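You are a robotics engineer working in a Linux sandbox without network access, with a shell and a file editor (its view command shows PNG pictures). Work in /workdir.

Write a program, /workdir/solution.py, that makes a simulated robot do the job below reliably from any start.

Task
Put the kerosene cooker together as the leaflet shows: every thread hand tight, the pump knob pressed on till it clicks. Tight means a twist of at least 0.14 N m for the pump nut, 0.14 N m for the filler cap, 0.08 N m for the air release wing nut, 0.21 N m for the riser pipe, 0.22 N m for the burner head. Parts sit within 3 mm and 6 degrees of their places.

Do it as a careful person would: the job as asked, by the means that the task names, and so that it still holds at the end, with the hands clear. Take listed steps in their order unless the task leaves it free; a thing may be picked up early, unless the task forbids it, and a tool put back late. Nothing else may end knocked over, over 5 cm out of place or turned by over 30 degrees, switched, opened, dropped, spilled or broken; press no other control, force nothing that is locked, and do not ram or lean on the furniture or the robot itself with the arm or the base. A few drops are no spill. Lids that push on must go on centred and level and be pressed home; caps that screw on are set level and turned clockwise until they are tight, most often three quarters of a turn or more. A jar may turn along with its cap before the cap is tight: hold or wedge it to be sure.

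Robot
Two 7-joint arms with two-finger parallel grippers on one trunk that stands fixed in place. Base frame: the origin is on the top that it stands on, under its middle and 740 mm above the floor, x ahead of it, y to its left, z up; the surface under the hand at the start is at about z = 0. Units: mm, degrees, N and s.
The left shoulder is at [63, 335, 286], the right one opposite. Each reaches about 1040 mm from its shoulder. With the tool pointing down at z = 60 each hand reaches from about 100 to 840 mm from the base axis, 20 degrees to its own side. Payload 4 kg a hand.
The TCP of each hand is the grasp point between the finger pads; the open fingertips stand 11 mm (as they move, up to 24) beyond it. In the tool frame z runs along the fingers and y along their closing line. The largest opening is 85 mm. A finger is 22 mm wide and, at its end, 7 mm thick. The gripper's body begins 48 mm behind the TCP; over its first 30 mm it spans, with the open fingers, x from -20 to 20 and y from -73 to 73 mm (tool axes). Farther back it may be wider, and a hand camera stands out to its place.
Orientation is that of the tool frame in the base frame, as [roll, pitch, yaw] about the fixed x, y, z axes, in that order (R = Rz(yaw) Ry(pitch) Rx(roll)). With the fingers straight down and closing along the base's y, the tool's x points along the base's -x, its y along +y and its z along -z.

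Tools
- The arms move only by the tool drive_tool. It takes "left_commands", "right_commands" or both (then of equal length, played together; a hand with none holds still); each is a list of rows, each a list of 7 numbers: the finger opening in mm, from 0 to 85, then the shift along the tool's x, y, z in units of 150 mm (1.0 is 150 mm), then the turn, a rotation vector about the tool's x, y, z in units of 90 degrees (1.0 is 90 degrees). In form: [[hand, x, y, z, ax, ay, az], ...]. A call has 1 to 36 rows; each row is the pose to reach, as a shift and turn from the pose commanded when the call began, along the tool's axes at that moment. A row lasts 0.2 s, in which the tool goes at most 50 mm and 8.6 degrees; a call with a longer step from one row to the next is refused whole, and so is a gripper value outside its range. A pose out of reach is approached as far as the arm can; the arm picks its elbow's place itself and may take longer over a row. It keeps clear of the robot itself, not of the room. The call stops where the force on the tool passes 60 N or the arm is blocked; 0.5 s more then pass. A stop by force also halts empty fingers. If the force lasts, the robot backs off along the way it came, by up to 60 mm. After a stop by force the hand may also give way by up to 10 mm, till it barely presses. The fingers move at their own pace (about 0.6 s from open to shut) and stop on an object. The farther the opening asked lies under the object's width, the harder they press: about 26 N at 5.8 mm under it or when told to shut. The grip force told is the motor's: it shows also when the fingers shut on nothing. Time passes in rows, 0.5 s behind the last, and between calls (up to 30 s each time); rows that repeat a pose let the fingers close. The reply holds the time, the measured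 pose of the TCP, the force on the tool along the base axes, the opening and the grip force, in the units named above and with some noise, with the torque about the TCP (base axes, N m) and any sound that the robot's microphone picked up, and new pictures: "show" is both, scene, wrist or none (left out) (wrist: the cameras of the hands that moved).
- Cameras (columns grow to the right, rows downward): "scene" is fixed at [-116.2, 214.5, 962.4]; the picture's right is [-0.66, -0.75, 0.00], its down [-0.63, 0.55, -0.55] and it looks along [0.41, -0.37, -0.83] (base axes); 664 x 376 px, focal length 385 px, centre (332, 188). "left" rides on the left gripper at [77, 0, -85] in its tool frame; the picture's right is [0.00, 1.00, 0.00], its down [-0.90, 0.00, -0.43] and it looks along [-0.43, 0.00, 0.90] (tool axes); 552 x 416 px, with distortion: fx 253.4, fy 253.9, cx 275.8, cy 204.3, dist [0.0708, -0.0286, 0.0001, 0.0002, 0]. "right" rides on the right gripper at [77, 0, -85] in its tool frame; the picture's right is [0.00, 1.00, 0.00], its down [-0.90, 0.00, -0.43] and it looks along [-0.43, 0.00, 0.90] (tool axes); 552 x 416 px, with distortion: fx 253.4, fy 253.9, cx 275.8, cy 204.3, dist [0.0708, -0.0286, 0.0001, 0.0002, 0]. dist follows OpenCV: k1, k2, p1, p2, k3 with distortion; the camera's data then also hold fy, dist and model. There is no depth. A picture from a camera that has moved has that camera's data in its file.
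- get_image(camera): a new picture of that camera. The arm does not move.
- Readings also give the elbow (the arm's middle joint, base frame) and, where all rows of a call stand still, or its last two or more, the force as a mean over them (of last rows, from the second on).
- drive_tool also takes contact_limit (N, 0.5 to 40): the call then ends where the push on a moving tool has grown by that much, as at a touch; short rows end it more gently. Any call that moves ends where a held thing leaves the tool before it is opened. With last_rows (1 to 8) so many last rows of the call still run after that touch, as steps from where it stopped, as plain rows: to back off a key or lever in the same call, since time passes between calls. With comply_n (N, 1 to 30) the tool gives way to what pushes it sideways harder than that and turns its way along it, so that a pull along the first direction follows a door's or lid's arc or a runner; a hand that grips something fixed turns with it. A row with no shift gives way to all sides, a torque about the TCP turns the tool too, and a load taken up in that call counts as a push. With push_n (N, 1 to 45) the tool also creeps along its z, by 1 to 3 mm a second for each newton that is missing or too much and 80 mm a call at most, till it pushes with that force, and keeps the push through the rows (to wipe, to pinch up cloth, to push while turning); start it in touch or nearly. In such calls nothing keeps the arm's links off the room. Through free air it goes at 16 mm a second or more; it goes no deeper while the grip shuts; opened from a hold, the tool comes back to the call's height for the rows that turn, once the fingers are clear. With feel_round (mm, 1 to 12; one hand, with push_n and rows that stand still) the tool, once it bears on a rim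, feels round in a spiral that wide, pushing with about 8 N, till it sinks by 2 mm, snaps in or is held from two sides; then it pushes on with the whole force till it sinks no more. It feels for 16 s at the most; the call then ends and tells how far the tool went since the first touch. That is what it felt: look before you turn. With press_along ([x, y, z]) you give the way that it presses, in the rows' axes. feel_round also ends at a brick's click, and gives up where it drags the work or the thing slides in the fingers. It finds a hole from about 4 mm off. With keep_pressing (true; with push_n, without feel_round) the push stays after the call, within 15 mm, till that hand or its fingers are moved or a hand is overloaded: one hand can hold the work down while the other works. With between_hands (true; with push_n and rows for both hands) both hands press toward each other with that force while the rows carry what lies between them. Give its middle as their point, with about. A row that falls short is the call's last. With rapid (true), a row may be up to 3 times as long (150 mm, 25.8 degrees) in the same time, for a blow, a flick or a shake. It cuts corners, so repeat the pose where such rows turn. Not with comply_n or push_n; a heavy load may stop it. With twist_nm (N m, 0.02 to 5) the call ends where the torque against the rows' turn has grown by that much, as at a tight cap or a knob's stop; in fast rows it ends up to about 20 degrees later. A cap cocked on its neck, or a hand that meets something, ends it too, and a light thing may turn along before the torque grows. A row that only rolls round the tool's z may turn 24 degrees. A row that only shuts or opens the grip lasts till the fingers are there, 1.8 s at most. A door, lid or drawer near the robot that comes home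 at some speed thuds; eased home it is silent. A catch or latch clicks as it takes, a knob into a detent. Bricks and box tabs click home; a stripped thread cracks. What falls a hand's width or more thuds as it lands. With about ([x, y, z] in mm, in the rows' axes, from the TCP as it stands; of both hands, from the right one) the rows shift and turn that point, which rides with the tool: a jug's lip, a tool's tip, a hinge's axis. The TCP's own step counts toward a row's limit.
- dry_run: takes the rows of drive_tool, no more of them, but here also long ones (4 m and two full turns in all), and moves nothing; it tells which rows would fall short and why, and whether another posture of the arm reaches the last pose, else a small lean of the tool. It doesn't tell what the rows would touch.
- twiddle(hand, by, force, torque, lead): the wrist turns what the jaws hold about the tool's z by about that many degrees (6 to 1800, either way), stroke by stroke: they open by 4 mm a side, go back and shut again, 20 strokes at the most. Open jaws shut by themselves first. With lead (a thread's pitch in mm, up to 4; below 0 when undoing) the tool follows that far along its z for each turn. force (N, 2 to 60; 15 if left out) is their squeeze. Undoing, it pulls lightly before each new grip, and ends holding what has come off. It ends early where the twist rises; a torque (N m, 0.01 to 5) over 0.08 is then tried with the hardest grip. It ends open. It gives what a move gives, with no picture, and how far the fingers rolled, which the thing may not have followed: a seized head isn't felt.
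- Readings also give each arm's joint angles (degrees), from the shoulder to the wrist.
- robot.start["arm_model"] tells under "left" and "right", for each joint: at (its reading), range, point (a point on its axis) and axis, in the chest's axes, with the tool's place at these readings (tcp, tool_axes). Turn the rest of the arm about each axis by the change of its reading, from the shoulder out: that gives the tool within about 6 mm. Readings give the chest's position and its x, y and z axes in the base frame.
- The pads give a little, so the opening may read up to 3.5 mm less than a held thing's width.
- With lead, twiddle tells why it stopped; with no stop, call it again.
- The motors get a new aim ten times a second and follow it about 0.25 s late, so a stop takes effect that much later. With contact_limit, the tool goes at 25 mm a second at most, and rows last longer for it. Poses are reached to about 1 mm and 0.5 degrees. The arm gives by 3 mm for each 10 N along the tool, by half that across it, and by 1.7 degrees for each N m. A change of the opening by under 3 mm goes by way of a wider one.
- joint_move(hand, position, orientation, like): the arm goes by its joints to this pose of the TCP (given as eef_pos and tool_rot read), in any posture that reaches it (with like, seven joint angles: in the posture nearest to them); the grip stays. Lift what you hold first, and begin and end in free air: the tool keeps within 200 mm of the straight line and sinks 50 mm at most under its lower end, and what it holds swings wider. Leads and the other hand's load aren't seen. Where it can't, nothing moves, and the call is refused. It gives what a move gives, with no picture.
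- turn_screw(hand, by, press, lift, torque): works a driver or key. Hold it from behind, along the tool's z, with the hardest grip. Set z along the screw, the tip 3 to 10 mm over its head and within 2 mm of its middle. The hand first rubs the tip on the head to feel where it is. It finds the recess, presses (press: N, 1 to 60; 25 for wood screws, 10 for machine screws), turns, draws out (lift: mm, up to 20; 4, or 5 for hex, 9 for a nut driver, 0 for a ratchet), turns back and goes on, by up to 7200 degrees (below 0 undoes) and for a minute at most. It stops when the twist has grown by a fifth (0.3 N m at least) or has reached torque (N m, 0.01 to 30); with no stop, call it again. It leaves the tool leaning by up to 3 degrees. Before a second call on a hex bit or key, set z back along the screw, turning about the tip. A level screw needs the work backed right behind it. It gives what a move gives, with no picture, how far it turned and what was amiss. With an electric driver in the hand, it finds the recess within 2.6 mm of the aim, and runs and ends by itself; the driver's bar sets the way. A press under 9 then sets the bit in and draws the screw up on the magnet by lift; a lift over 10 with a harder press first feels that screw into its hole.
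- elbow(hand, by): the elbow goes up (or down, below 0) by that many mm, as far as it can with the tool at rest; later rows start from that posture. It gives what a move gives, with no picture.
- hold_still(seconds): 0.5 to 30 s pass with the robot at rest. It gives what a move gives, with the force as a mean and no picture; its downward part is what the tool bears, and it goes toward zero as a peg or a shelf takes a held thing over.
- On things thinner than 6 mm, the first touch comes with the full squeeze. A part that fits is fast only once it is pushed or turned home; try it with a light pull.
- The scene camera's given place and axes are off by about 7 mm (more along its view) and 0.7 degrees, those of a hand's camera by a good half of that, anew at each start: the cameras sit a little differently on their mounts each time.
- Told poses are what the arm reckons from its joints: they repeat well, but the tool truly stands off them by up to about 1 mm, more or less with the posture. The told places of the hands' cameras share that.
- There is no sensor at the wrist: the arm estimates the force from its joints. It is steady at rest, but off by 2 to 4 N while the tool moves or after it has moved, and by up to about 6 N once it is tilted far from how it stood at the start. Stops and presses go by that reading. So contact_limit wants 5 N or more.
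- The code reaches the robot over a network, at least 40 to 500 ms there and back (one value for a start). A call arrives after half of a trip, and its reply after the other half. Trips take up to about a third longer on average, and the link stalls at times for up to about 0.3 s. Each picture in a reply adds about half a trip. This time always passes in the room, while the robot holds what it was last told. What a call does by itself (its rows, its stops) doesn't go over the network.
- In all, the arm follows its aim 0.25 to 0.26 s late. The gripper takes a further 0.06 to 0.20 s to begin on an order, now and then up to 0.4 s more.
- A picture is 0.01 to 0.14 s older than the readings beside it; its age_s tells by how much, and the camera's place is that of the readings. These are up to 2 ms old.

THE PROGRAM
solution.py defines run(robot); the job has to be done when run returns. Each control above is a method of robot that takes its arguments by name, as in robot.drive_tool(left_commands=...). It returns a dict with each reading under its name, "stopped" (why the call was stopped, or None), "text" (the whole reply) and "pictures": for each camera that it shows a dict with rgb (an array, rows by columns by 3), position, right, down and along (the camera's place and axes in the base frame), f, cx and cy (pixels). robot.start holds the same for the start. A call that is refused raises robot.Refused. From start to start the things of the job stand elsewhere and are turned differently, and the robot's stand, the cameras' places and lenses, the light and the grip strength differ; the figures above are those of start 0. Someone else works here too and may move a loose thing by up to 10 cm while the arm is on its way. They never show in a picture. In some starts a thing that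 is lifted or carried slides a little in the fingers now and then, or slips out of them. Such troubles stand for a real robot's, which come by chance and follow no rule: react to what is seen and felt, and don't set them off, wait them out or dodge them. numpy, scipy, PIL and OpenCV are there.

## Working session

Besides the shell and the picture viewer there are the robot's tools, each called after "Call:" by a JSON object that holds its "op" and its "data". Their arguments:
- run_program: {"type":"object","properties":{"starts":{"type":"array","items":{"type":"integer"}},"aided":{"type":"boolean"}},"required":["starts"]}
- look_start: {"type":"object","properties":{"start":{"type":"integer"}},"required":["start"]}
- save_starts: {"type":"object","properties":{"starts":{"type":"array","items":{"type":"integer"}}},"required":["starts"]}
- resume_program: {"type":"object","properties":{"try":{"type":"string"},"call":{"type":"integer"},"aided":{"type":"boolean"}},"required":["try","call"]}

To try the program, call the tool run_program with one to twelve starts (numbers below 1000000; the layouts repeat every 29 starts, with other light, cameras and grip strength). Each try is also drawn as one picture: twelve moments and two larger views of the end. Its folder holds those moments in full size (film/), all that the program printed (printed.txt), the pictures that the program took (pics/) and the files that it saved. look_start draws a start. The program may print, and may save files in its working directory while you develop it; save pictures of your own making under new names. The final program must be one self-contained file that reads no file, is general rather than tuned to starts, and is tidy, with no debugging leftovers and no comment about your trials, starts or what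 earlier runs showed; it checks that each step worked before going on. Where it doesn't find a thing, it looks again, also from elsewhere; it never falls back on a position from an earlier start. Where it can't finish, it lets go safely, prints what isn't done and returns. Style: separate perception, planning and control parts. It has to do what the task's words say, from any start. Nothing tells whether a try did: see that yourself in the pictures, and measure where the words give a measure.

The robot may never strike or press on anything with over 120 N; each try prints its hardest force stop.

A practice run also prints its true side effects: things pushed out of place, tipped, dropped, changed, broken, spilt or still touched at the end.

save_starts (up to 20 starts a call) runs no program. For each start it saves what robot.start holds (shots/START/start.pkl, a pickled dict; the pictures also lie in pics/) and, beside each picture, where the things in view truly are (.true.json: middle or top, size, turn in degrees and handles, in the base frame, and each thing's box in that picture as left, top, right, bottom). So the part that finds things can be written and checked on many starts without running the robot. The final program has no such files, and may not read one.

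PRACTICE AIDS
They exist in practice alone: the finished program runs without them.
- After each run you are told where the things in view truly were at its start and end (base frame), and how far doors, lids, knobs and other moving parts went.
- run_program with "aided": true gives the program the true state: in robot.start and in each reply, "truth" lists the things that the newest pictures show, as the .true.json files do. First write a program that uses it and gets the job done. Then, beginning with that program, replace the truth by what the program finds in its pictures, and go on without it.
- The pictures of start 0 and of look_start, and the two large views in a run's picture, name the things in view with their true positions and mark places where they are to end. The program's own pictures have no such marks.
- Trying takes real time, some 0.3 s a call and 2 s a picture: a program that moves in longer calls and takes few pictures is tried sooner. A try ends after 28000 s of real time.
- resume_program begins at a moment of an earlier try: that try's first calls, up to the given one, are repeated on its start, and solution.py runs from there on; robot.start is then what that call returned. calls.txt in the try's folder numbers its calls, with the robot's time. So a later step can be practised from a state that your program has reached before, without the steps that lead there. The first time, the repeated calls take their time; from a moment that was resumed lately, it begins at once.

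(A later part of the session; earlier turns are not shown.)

```bash
cd /workdir; grep -h -i "wing\|stroke\|crept" runs/00[89]*/log.txt runs/01[0-3]*/log.txt runs/00[5-9]*/printed.txt runs/01[0-3]*/printed.txt 2>/dev/null | cut -c1-330 | head -60
```

```text
dict_keys(['cooker tank', 'pump plunger', 'fibre washer', 'priming dish', 'inner burner cap', 'outer burner cap', 'cooker leg', 'pan support', 'pump nut', 'pump knob', 'filler cap', 'air release wing nut', 'riser pipe'])
twiddle 217.9 r [ 367.8 -109.1  114.3] hd -144  w 51.6 0.1 F [-0.9 -0.7 -0.8] [ 0.09 -0.18 -0.02] [  70   30   47  117  -31   45 -148]  {'fingers rolled': 720.0, 'strokes': 5}
twiddle 258.7 r [ 367.  -109.8  113.1] hd -82  w 51.6 0.1 F [-0.6  0.1 -0.4] [-0.13 -0.03 -0.09] [ 60  27  32 117 -21  41 -97] the twist at the wrist rose to the torque asked for {'fingers rolled': 336.0, 'strokes': 4}
twiddle 366.0 r [410.2 -10.8 131.1] hd -138  w 47.5 0.1 F [ 0.5 -1.1  0.8] [ 0.14  0.01 -0.05] [  69   38   42   97  -29   57 -154]  {'fingers rolled': 720.0, 'strokes': 5}
twiddle 406.9 r [411.  -10.5 129.9] hd -79  w 47.2 0.0 F [ 0.  -0.6  0.2] [0.02 0.03 0.03] [  60   35   28   96  -20   54 -103] the twist at the wrist rose to the torque asked for {'fingers rolled': 352.0, 'strokes': 4}
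twiddle 480.0 l [382.2 -53.7 345.5] hd -50  w 0.0 17.1 F [0.9 0.  0.6] [ 0.08  0.08 -0.02] [50 26  0 65  0 88  0] the jaws are shut, and hold nothing {'fingers rolled': 0.0, 'strokes': 0}
locate wing Fit(values=array([ 0.07,  0.23, -0.04,  0.91]), support=0.6495838950890144, count=196, spread=array([0.08, 0.22, 0.29, 0.59]))
TRUTH [{'name': 'cooker tank', 'centre': [390.0, -61.0, 57.0], 'size': [170.0, 170.0, 113.0], 'yaw': 66.0, 'tilt': 0, 'foot_top_z': [0.0, 113.0]}, {'name': 'air release wing nut', 'centre': [441.0, -84.0, 106.0], 'size': [26.0, 13.0, 28.0], 'yaw': -172.0, 'tilt': 0, 'foot_top_z': [92.0, 120.0]}] seat [440.53 -82.78  85.11]
wing hd 4.2 z 108.2 Tz -0.01 Fz 0.5 w 34.0  
wing hd 0.4 z 108.6 Tz -0.11 Fz 0.0 w 34.0  
wing hd -3.7 z 108.5 Tz -0.09 Fz -1.0 w 34.0  [(-170.0, 88.0, 0), (66.0, 0.0, 0)]
wing hd -7.6 z 108.3 Tz -0.04 Fz 0.2 w 34.0  
wing hd -11.6 z 108.4 Tz -0.08 Fz -1.2 w 34.0  
wing hd -15.6 z 108.2 Tz -0.07 Fz -0.4 w 34.0  [(-170.0, 88.0, 0), (66.0, 0.0, 0)]
wing hd -19.7 z 109.0 Tz -0.16 Fz -1.5 w 34.0  
wing hd -23.7 z 108.6 Tz -0.08 Fz 0.2 w 34.0  
wing hd -27.7 z 108.4 Tz -0.06 Fz 0.0 w 34.0  [(-170.0, 88.0, 0), (66.0, 0.0, 0)]
wing hd -31.8 z 109.2 Tz -0.09 Fz -0.5 w 34.0  
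wing hd -35.6 z 108.5 Tz -0.09 Fz -1.6 w 34.0  
wing hd -39.8 z 108.3 Tz 0.01 Fz -0.3 w 34.0  [(-170.0, 88.0, 0), (66.0, 0.0, 0)]
wing hd -43.7 z 108.0 Tz -0.13 Fz 0.6 w 34.0  
wing hd -47.7 z 108.3 Tz -0.01 Fz -1.8 w 34.0  
wing hd -51.6 z 109.2 Tz -0.1 Fz -0.1 w 34.0  [(-170.0, 88.0, 0), (66.0, 0.0, 0)]
wing hd -55.5 z 109.0 Tz -0.11 Fz -0.9 w 34.0  
wing hd -59.7 z 108.7 Tz -0.15 Fz -0.3 w 34.0  
wing hd -63.6 z 108.8 Tz -0.02 Fz -1.3 w 34.0  [(-170.0, 88.0, 0), (66.0, 0.0, 0)]
wing stroke 0 180 [441.3 -83.5 129.1] 4.1 [ 3.9  1.6 -1.6] -0.01  
wing stroke 1 360 [440.9 -83.3 128.8] 4.1 [-1.1 -0.7  0. ] -0.1  
wing stroke 2 540 [441.5 -83.7 128.1] 4.1 [ 1.4  1.3 -0.5] -0.03  
wing stroke 3 720 [441.1 -83.6 127.5] 4.1 [ 0.6  1.2 -0.1] 0.0  
wing stroke 4 900 [441.1 -83.8 126.5] 4.1 [-0.5 -1.4  0.5] -0.1  
wing stroke 5 1081 [441.  -83.6 126.3] 4.1 [ 1.7 -0.5  0.9] 0.03  
wing stroke 6 1261 [441.4 -83.7 126.4] 4.1 [ 1.8 -1.  -0.4] -0.06  
wing stroke 7 1441 [440.9 -83.6 125.1] 4.1 [-0.6 -1.6 -0.3] 0.0  
wing stroke 8 1621 [441.6 -83.7 124.9] 4.1 [ 3.3 -1.  -1. ] -0.04  
wing stroke 9 1802 [441.3 -83.8 124.6] 4.1 [ 1.8 -1.4 -0.7] -0.05  
wing stroke 10 1982 [441.6 -83.7 123.7] 4.1 [ 4.1 -0.5  0.4] -0.01  
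wing stroke 11 2139 [441.  -83.8 123.8] 4.3 [-0.7 -2.   1.4] 0.23  stopped in row 21 (right hand): the torque grew by
wing 0.4  | 26:0.34,0.32  -148.0/66.0 | 0.59  | 20:0.52,0.51  -148.0/66.0 | 0.61  | 14:0.53,0.52  -148.0/66.0 | 0.45  | 8:0.51,0.4  -149.0/65.0 | 0.59  | 2:0.58,0.56  -149.0/65.0 | 0.52  | -4:0.55,0.52  -149.0/65.0 | 0.44  | -10:0.44,0.39  -150.0/64.0
crept 709.1 r [442.7 -85.4 123.9] hd -10  w 17.3 24.6 F [ 2.8 -3.7 -0.9] [-0.03 -0.25  0.39] [ -5  51 -67  99  52  67 -88]  
riser stroke 0 80 [386.1 -59.5 370.3] 0.0 [ 0.2 -0.2 -0.7] -0.04  
riser stroke 1 160 [387.  -58.9 370. ] 0.0 [-0.6  0.1 -0.5] 0.02  
riser stroke 2 240 [386.5 -59.7 369.3] 0.0 [-1.2  0.1 -0.5] -0.08  
riser stroke 3 320 [386.6 -59.5 370. ] 0.0 [-0.2  0.1 -0.8] -0.06  
riser stroke 4 400 [386.7 -59.6 368.9] 0.0 [-0.1 -0.2 -1.1] -0.19  
riser stroke 5 481 [386.8 -59.7 369. ] 0.0 [ 0.   0.1 -0.4] -0.11  
riser stroke 6 561 [386.8 -59.4 368. ] 0.0 [ 0.1  0.1 -0.6] -0.06  
riser stroke 7 641 [386.1 -59.9 367.7] 0.0 [-0.2 -0.4  0.3] -0.03  
riser stroke 8 721 [386.8 -60.  367.4] 0.0 [-1.2 -0.3  0.4] -0.14  
riser stroke 9 801 [386.9 -59.7 367.5] 0.0 [ 0.6 -1.3 -0.2] -0.04  
riser stroke 10 881 [386.6 -59.9 367. ] 0.0 [ 0.2 -0.4 -0.6] 0.07  
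riser stroke 11 961 [386.4 -59.4 367.3] 0.0 [-0.8  0.  -0.1] -0.14  
riser stroke 12 1041 [386.7 -59.1 366.8] 0.0 [ 0.  -0.9 -0.1] -0.1  
riser stroke 13 1122 [386.5 -59.6 366.7] 0.0 [-0.8 -1.1 -1.2] -0.01  
riser stroke 14 1201 [387.  -59.8 365.4] 0.0 [-0.2  0.   0.4] -0.07  
riser stroke 15 1281 [387.1 -59.7 365.3] 0.0 [-0.3 -0.6  0.7] -0.15  
riser stroke 16 1362 [386.8 -59.7 364.6] 0.0 [-0.6  0.2 -0.1] -0.09  
riser stroke 17 1442 [387.  -59.2 365.5] 0.0 [ 0.1  0.  -1. ] -0.17  
riser stroke 18 1522 [386.7 -59.3 364.6] 0.0 [-0.3 -0.3  0.5] 0.05  
riser stroke 19 1601 [387.1 -59.7 364. ] 0.0 [-0.4  0.2 -0.6] -0.26  
```

```bash
cd /workdir; grep -l "large.pkl" g*.py; cat g6.py g7.py; grep -c . runs/016_start*/log.txt; grep gain runs/016_start0/log.txt | tr '\n' ' '; tail -3 runs/016_start0/log.txt; grep -h "^go" runs/016_start0/log.txt | head -24
```

```text
g6.py
exec(open('pre.py').read())
ims=[]
for r in sys.argv[1:]:
    al=load(r); T=truths(al); vs=[v for v in al if v.tag in('first','survey')]; t0=time.time()
    room=Room([0,0,900])
    for v in vs: room.carve(v)
    room.refresh()
    ch=Chart(vs,(400,-150),850,5.0); sc=[]
    for kind,h in ((TANK,55),(BOARD,8),(RACK,38),(PAN_SUPPORT,4)):
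        th=find_large(vs,ch,kind,h,sc); print(verdict(th,T),end=' | '); sc+=[th] if th else []
    print('%.0fs'%(time.time()-t0))
    for h in ('left','right'):
        tv=[v for v in al if v.tag=='tank' and v.side==h]
        if len(tv)>=2: sc[0].pose,f=calibrate_on_tank(tv,sc[0].pose,sc[1:]); print('  cal',f.values[3:],round(f.support,2),verdict(sc[0],T))
    pickle.dump(([(t.kind.name,t.pose) for t in sc],{v.side:v.lens.mount for v in al}),open(f'runs/{r}/large.pkl','wb'))
exec(open('pre.py').read())
for r in sys.argv[1:]:
    al,sc=load_cal(r); T=truths(al); vs=[v for v in al if v.tag in('first','survey','tank')]; t0=time.time(); del al
    room=Room([0,0,900])
    for v in vs: room.carve(v)
    ch=Chart(vs,sc[0].middle,630,5.0); sc[2]=find_large(vs,ch,RACK,sc[:2]); rods=find_rods(vs,sc[2],sc)
    if 0: print(r,'rack %.2f'%sc[2].quality,' | '.join(verdict(t,T) for t in rods),'%.0fs'%(time.time()-t0))
    sc+=rods
    for t in sc: room.explain(t.points,20)
    room.refresh()
    big=cKDTree(np.concatenate([t.points[:,:2] for t in sc if t.kind is not BOARD])); inl=room.inland().reshape(room.SHAPE)
    tall=ndimage.binary_dilation(ndimage.binary_opening(room.heights>=150,np.ones((9,9))),iterations=1)
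    def allowed(c):
        i=tuple(np.round((c[:2]-room.CORNER)/10).astype(int))
        return big.query(c[:2])[0]>9 and inl[i]>5 and not tall[i] and min(flat_distance(c,f) for f in ((60,330),(60,-330),(-10,0)))>58 and flat_distance(c,sc[0].middle)<620
    ch=Chart(vs,sc[0].middle,630,3.0)
    chosen=find_small(vs,ch,SMALL_PARTS,sc,allowed)
    print(r,len(chosen),'%.0fs'%(time.time()-t0),' | '.join(verdict(t,T) for t in chosen),flush=True)
    pickle.dump([(t.kind.name,t.pose,t.quality) for t in sc+chosen],open(f'runs/{r}/all.pkl','wb'))
runs/016_start0/log.txt:52
runs/016_start18/log.txt:30
runs/016_start2/log.txt:38
runs/016_start21/log.txt:277
runs/016_start24/log.txt:44
runs/016_start3/log.txt:35
runs/016_start4/log.txt:42
runs/016_start9/log.txt:46
gain 311.0 gain 185.5 gain 171.66666666666669 gain 129.33333333333331 gain 110.99999999999999 gain 108.0 gain 99.16666666666666 gain 75.0 gain 47.0 gain 39.66666666666666 gain 24.5 gain 22.166666666666664 gain 16.5 gain 14.166666666666666 go left [403. 151. 122.] 2 0.0 270.4 [ 26.  25.  -2. 113.   2.  41.  77.]
go right [ 353. -491.  123.] 1 0.0 285.2 [-28.  20.   1. 122.  -0.  38. -82.]
go right [209.82  76.54 186.  ] 2 0.0 294.9 [  69.   24.   -1.  100.    1.   56. -106.]
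go right [ 90.41 -41.59 315.  ] 3 0.0 27.4 [ 67.  -2. -16. 107.  -0.  75. -79.]
go left [369.2  412.82 335.  ] 1 0.0 32.2 [-11.   2.   4. 100.  -0.  79.   1.]
go right [ 530.1 -330.   315. ] 1 0.0 36.0 [  1.  22.   2.  77.  -1.  81. -79.]
go right [251.63 196.23 315.  ] 1 0.0 41.2 [  70.   36.   -1.   55.    1.   90. -150.]
go right [ 286.37 -556.27  335.  ] 2 0.0 51.2 [-33.   1.  13. 100.  -0.  78.   1.]
go left [ 109.23 -137.43  315.  ] 2 0.0 60.4 [ 84.  22.   0.  77.   0.  81. 150.]
go right [ 603.47 -194.52  315.  ] 1 0.0 66.1 [ 14.  36.   2.  55.  -1.  90. -79.]
go left [428.81 238.07 315.  ] 1 0.0 71.4 [14. 10.  0. 94. -0. 76. 80.]
go right [  90.41 -618.41  315.  ] 3 12.6 79.7 [-82.  -2.   2. 107.   0.  75.   0.]
go right [109.23 137.43 315.  ] 2 0.0 89.8 [  84.   22.   -0.   77.    0.   81. -150.]
go right [220.85 111.66 315.  ] 1 0.0 95.0 [ 69.  22.  -1.  77.   0.  80. -80.]
go right [ 516.14 -216.3   315.  ] 1 0.0 104.7 [13. 23. -1. 77.  0. 81. 80.]
go left [603.47 194.52 315.  ] 1 0.0 114.4 [ 15.  36.   2.  55.  -1.  90. -79.]
go left [286.37 556.27 335.  ] 1 0.0 120.4 [-39.   1.   6. 100.  -0.  78.   0.]
go right [ 341.49 -400.16  315.  ] 1 0.0 122.8 [ -5.  -2.   9. 107.   0.  75.  80.]
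go left [  -5.31 -135.43  315.  ] 2 0.0 131.3 [ 97.  22.  -1.  77.   1.  81. -80.]
go right [ 603.47 -194.52  315.  ] 1 0.0 144.5 [  15.   36.    2.   55.   -2.   89. -149.]
go left [ 322. -141.  175.] 2 0.0 158.3 [ 58.  38.  -4.  78.   3.  64. 118.]
go left [ 322. -141.  175.] 1 0.0 165.9 [60. 38. -1. 78.  1. 65. -0.]
go left [ 322. -141.  175.] 1 0.0 173.6 [  61.   37.    1.   78.   -0.   64. -120.]
go left [286.37 556.27 335.  ] 2 0.0 182.1 [-38.   1.   8. 100.  -0.  78.   1.]
go right [ 322. -141.  175.] 1 0.0 185.8 [  33.   13.   -3.  120.    0.   48. -120.]
go right [ 322. -141.  175.] 1 0.0 193.5 [ 33.  13.  -3. 120.   1.  48.  -1.]
go right [ 322. -141.  175.] 1 0.0 201.2 [ 32.  12.  -4. 120.   1.  47. 119.]
```

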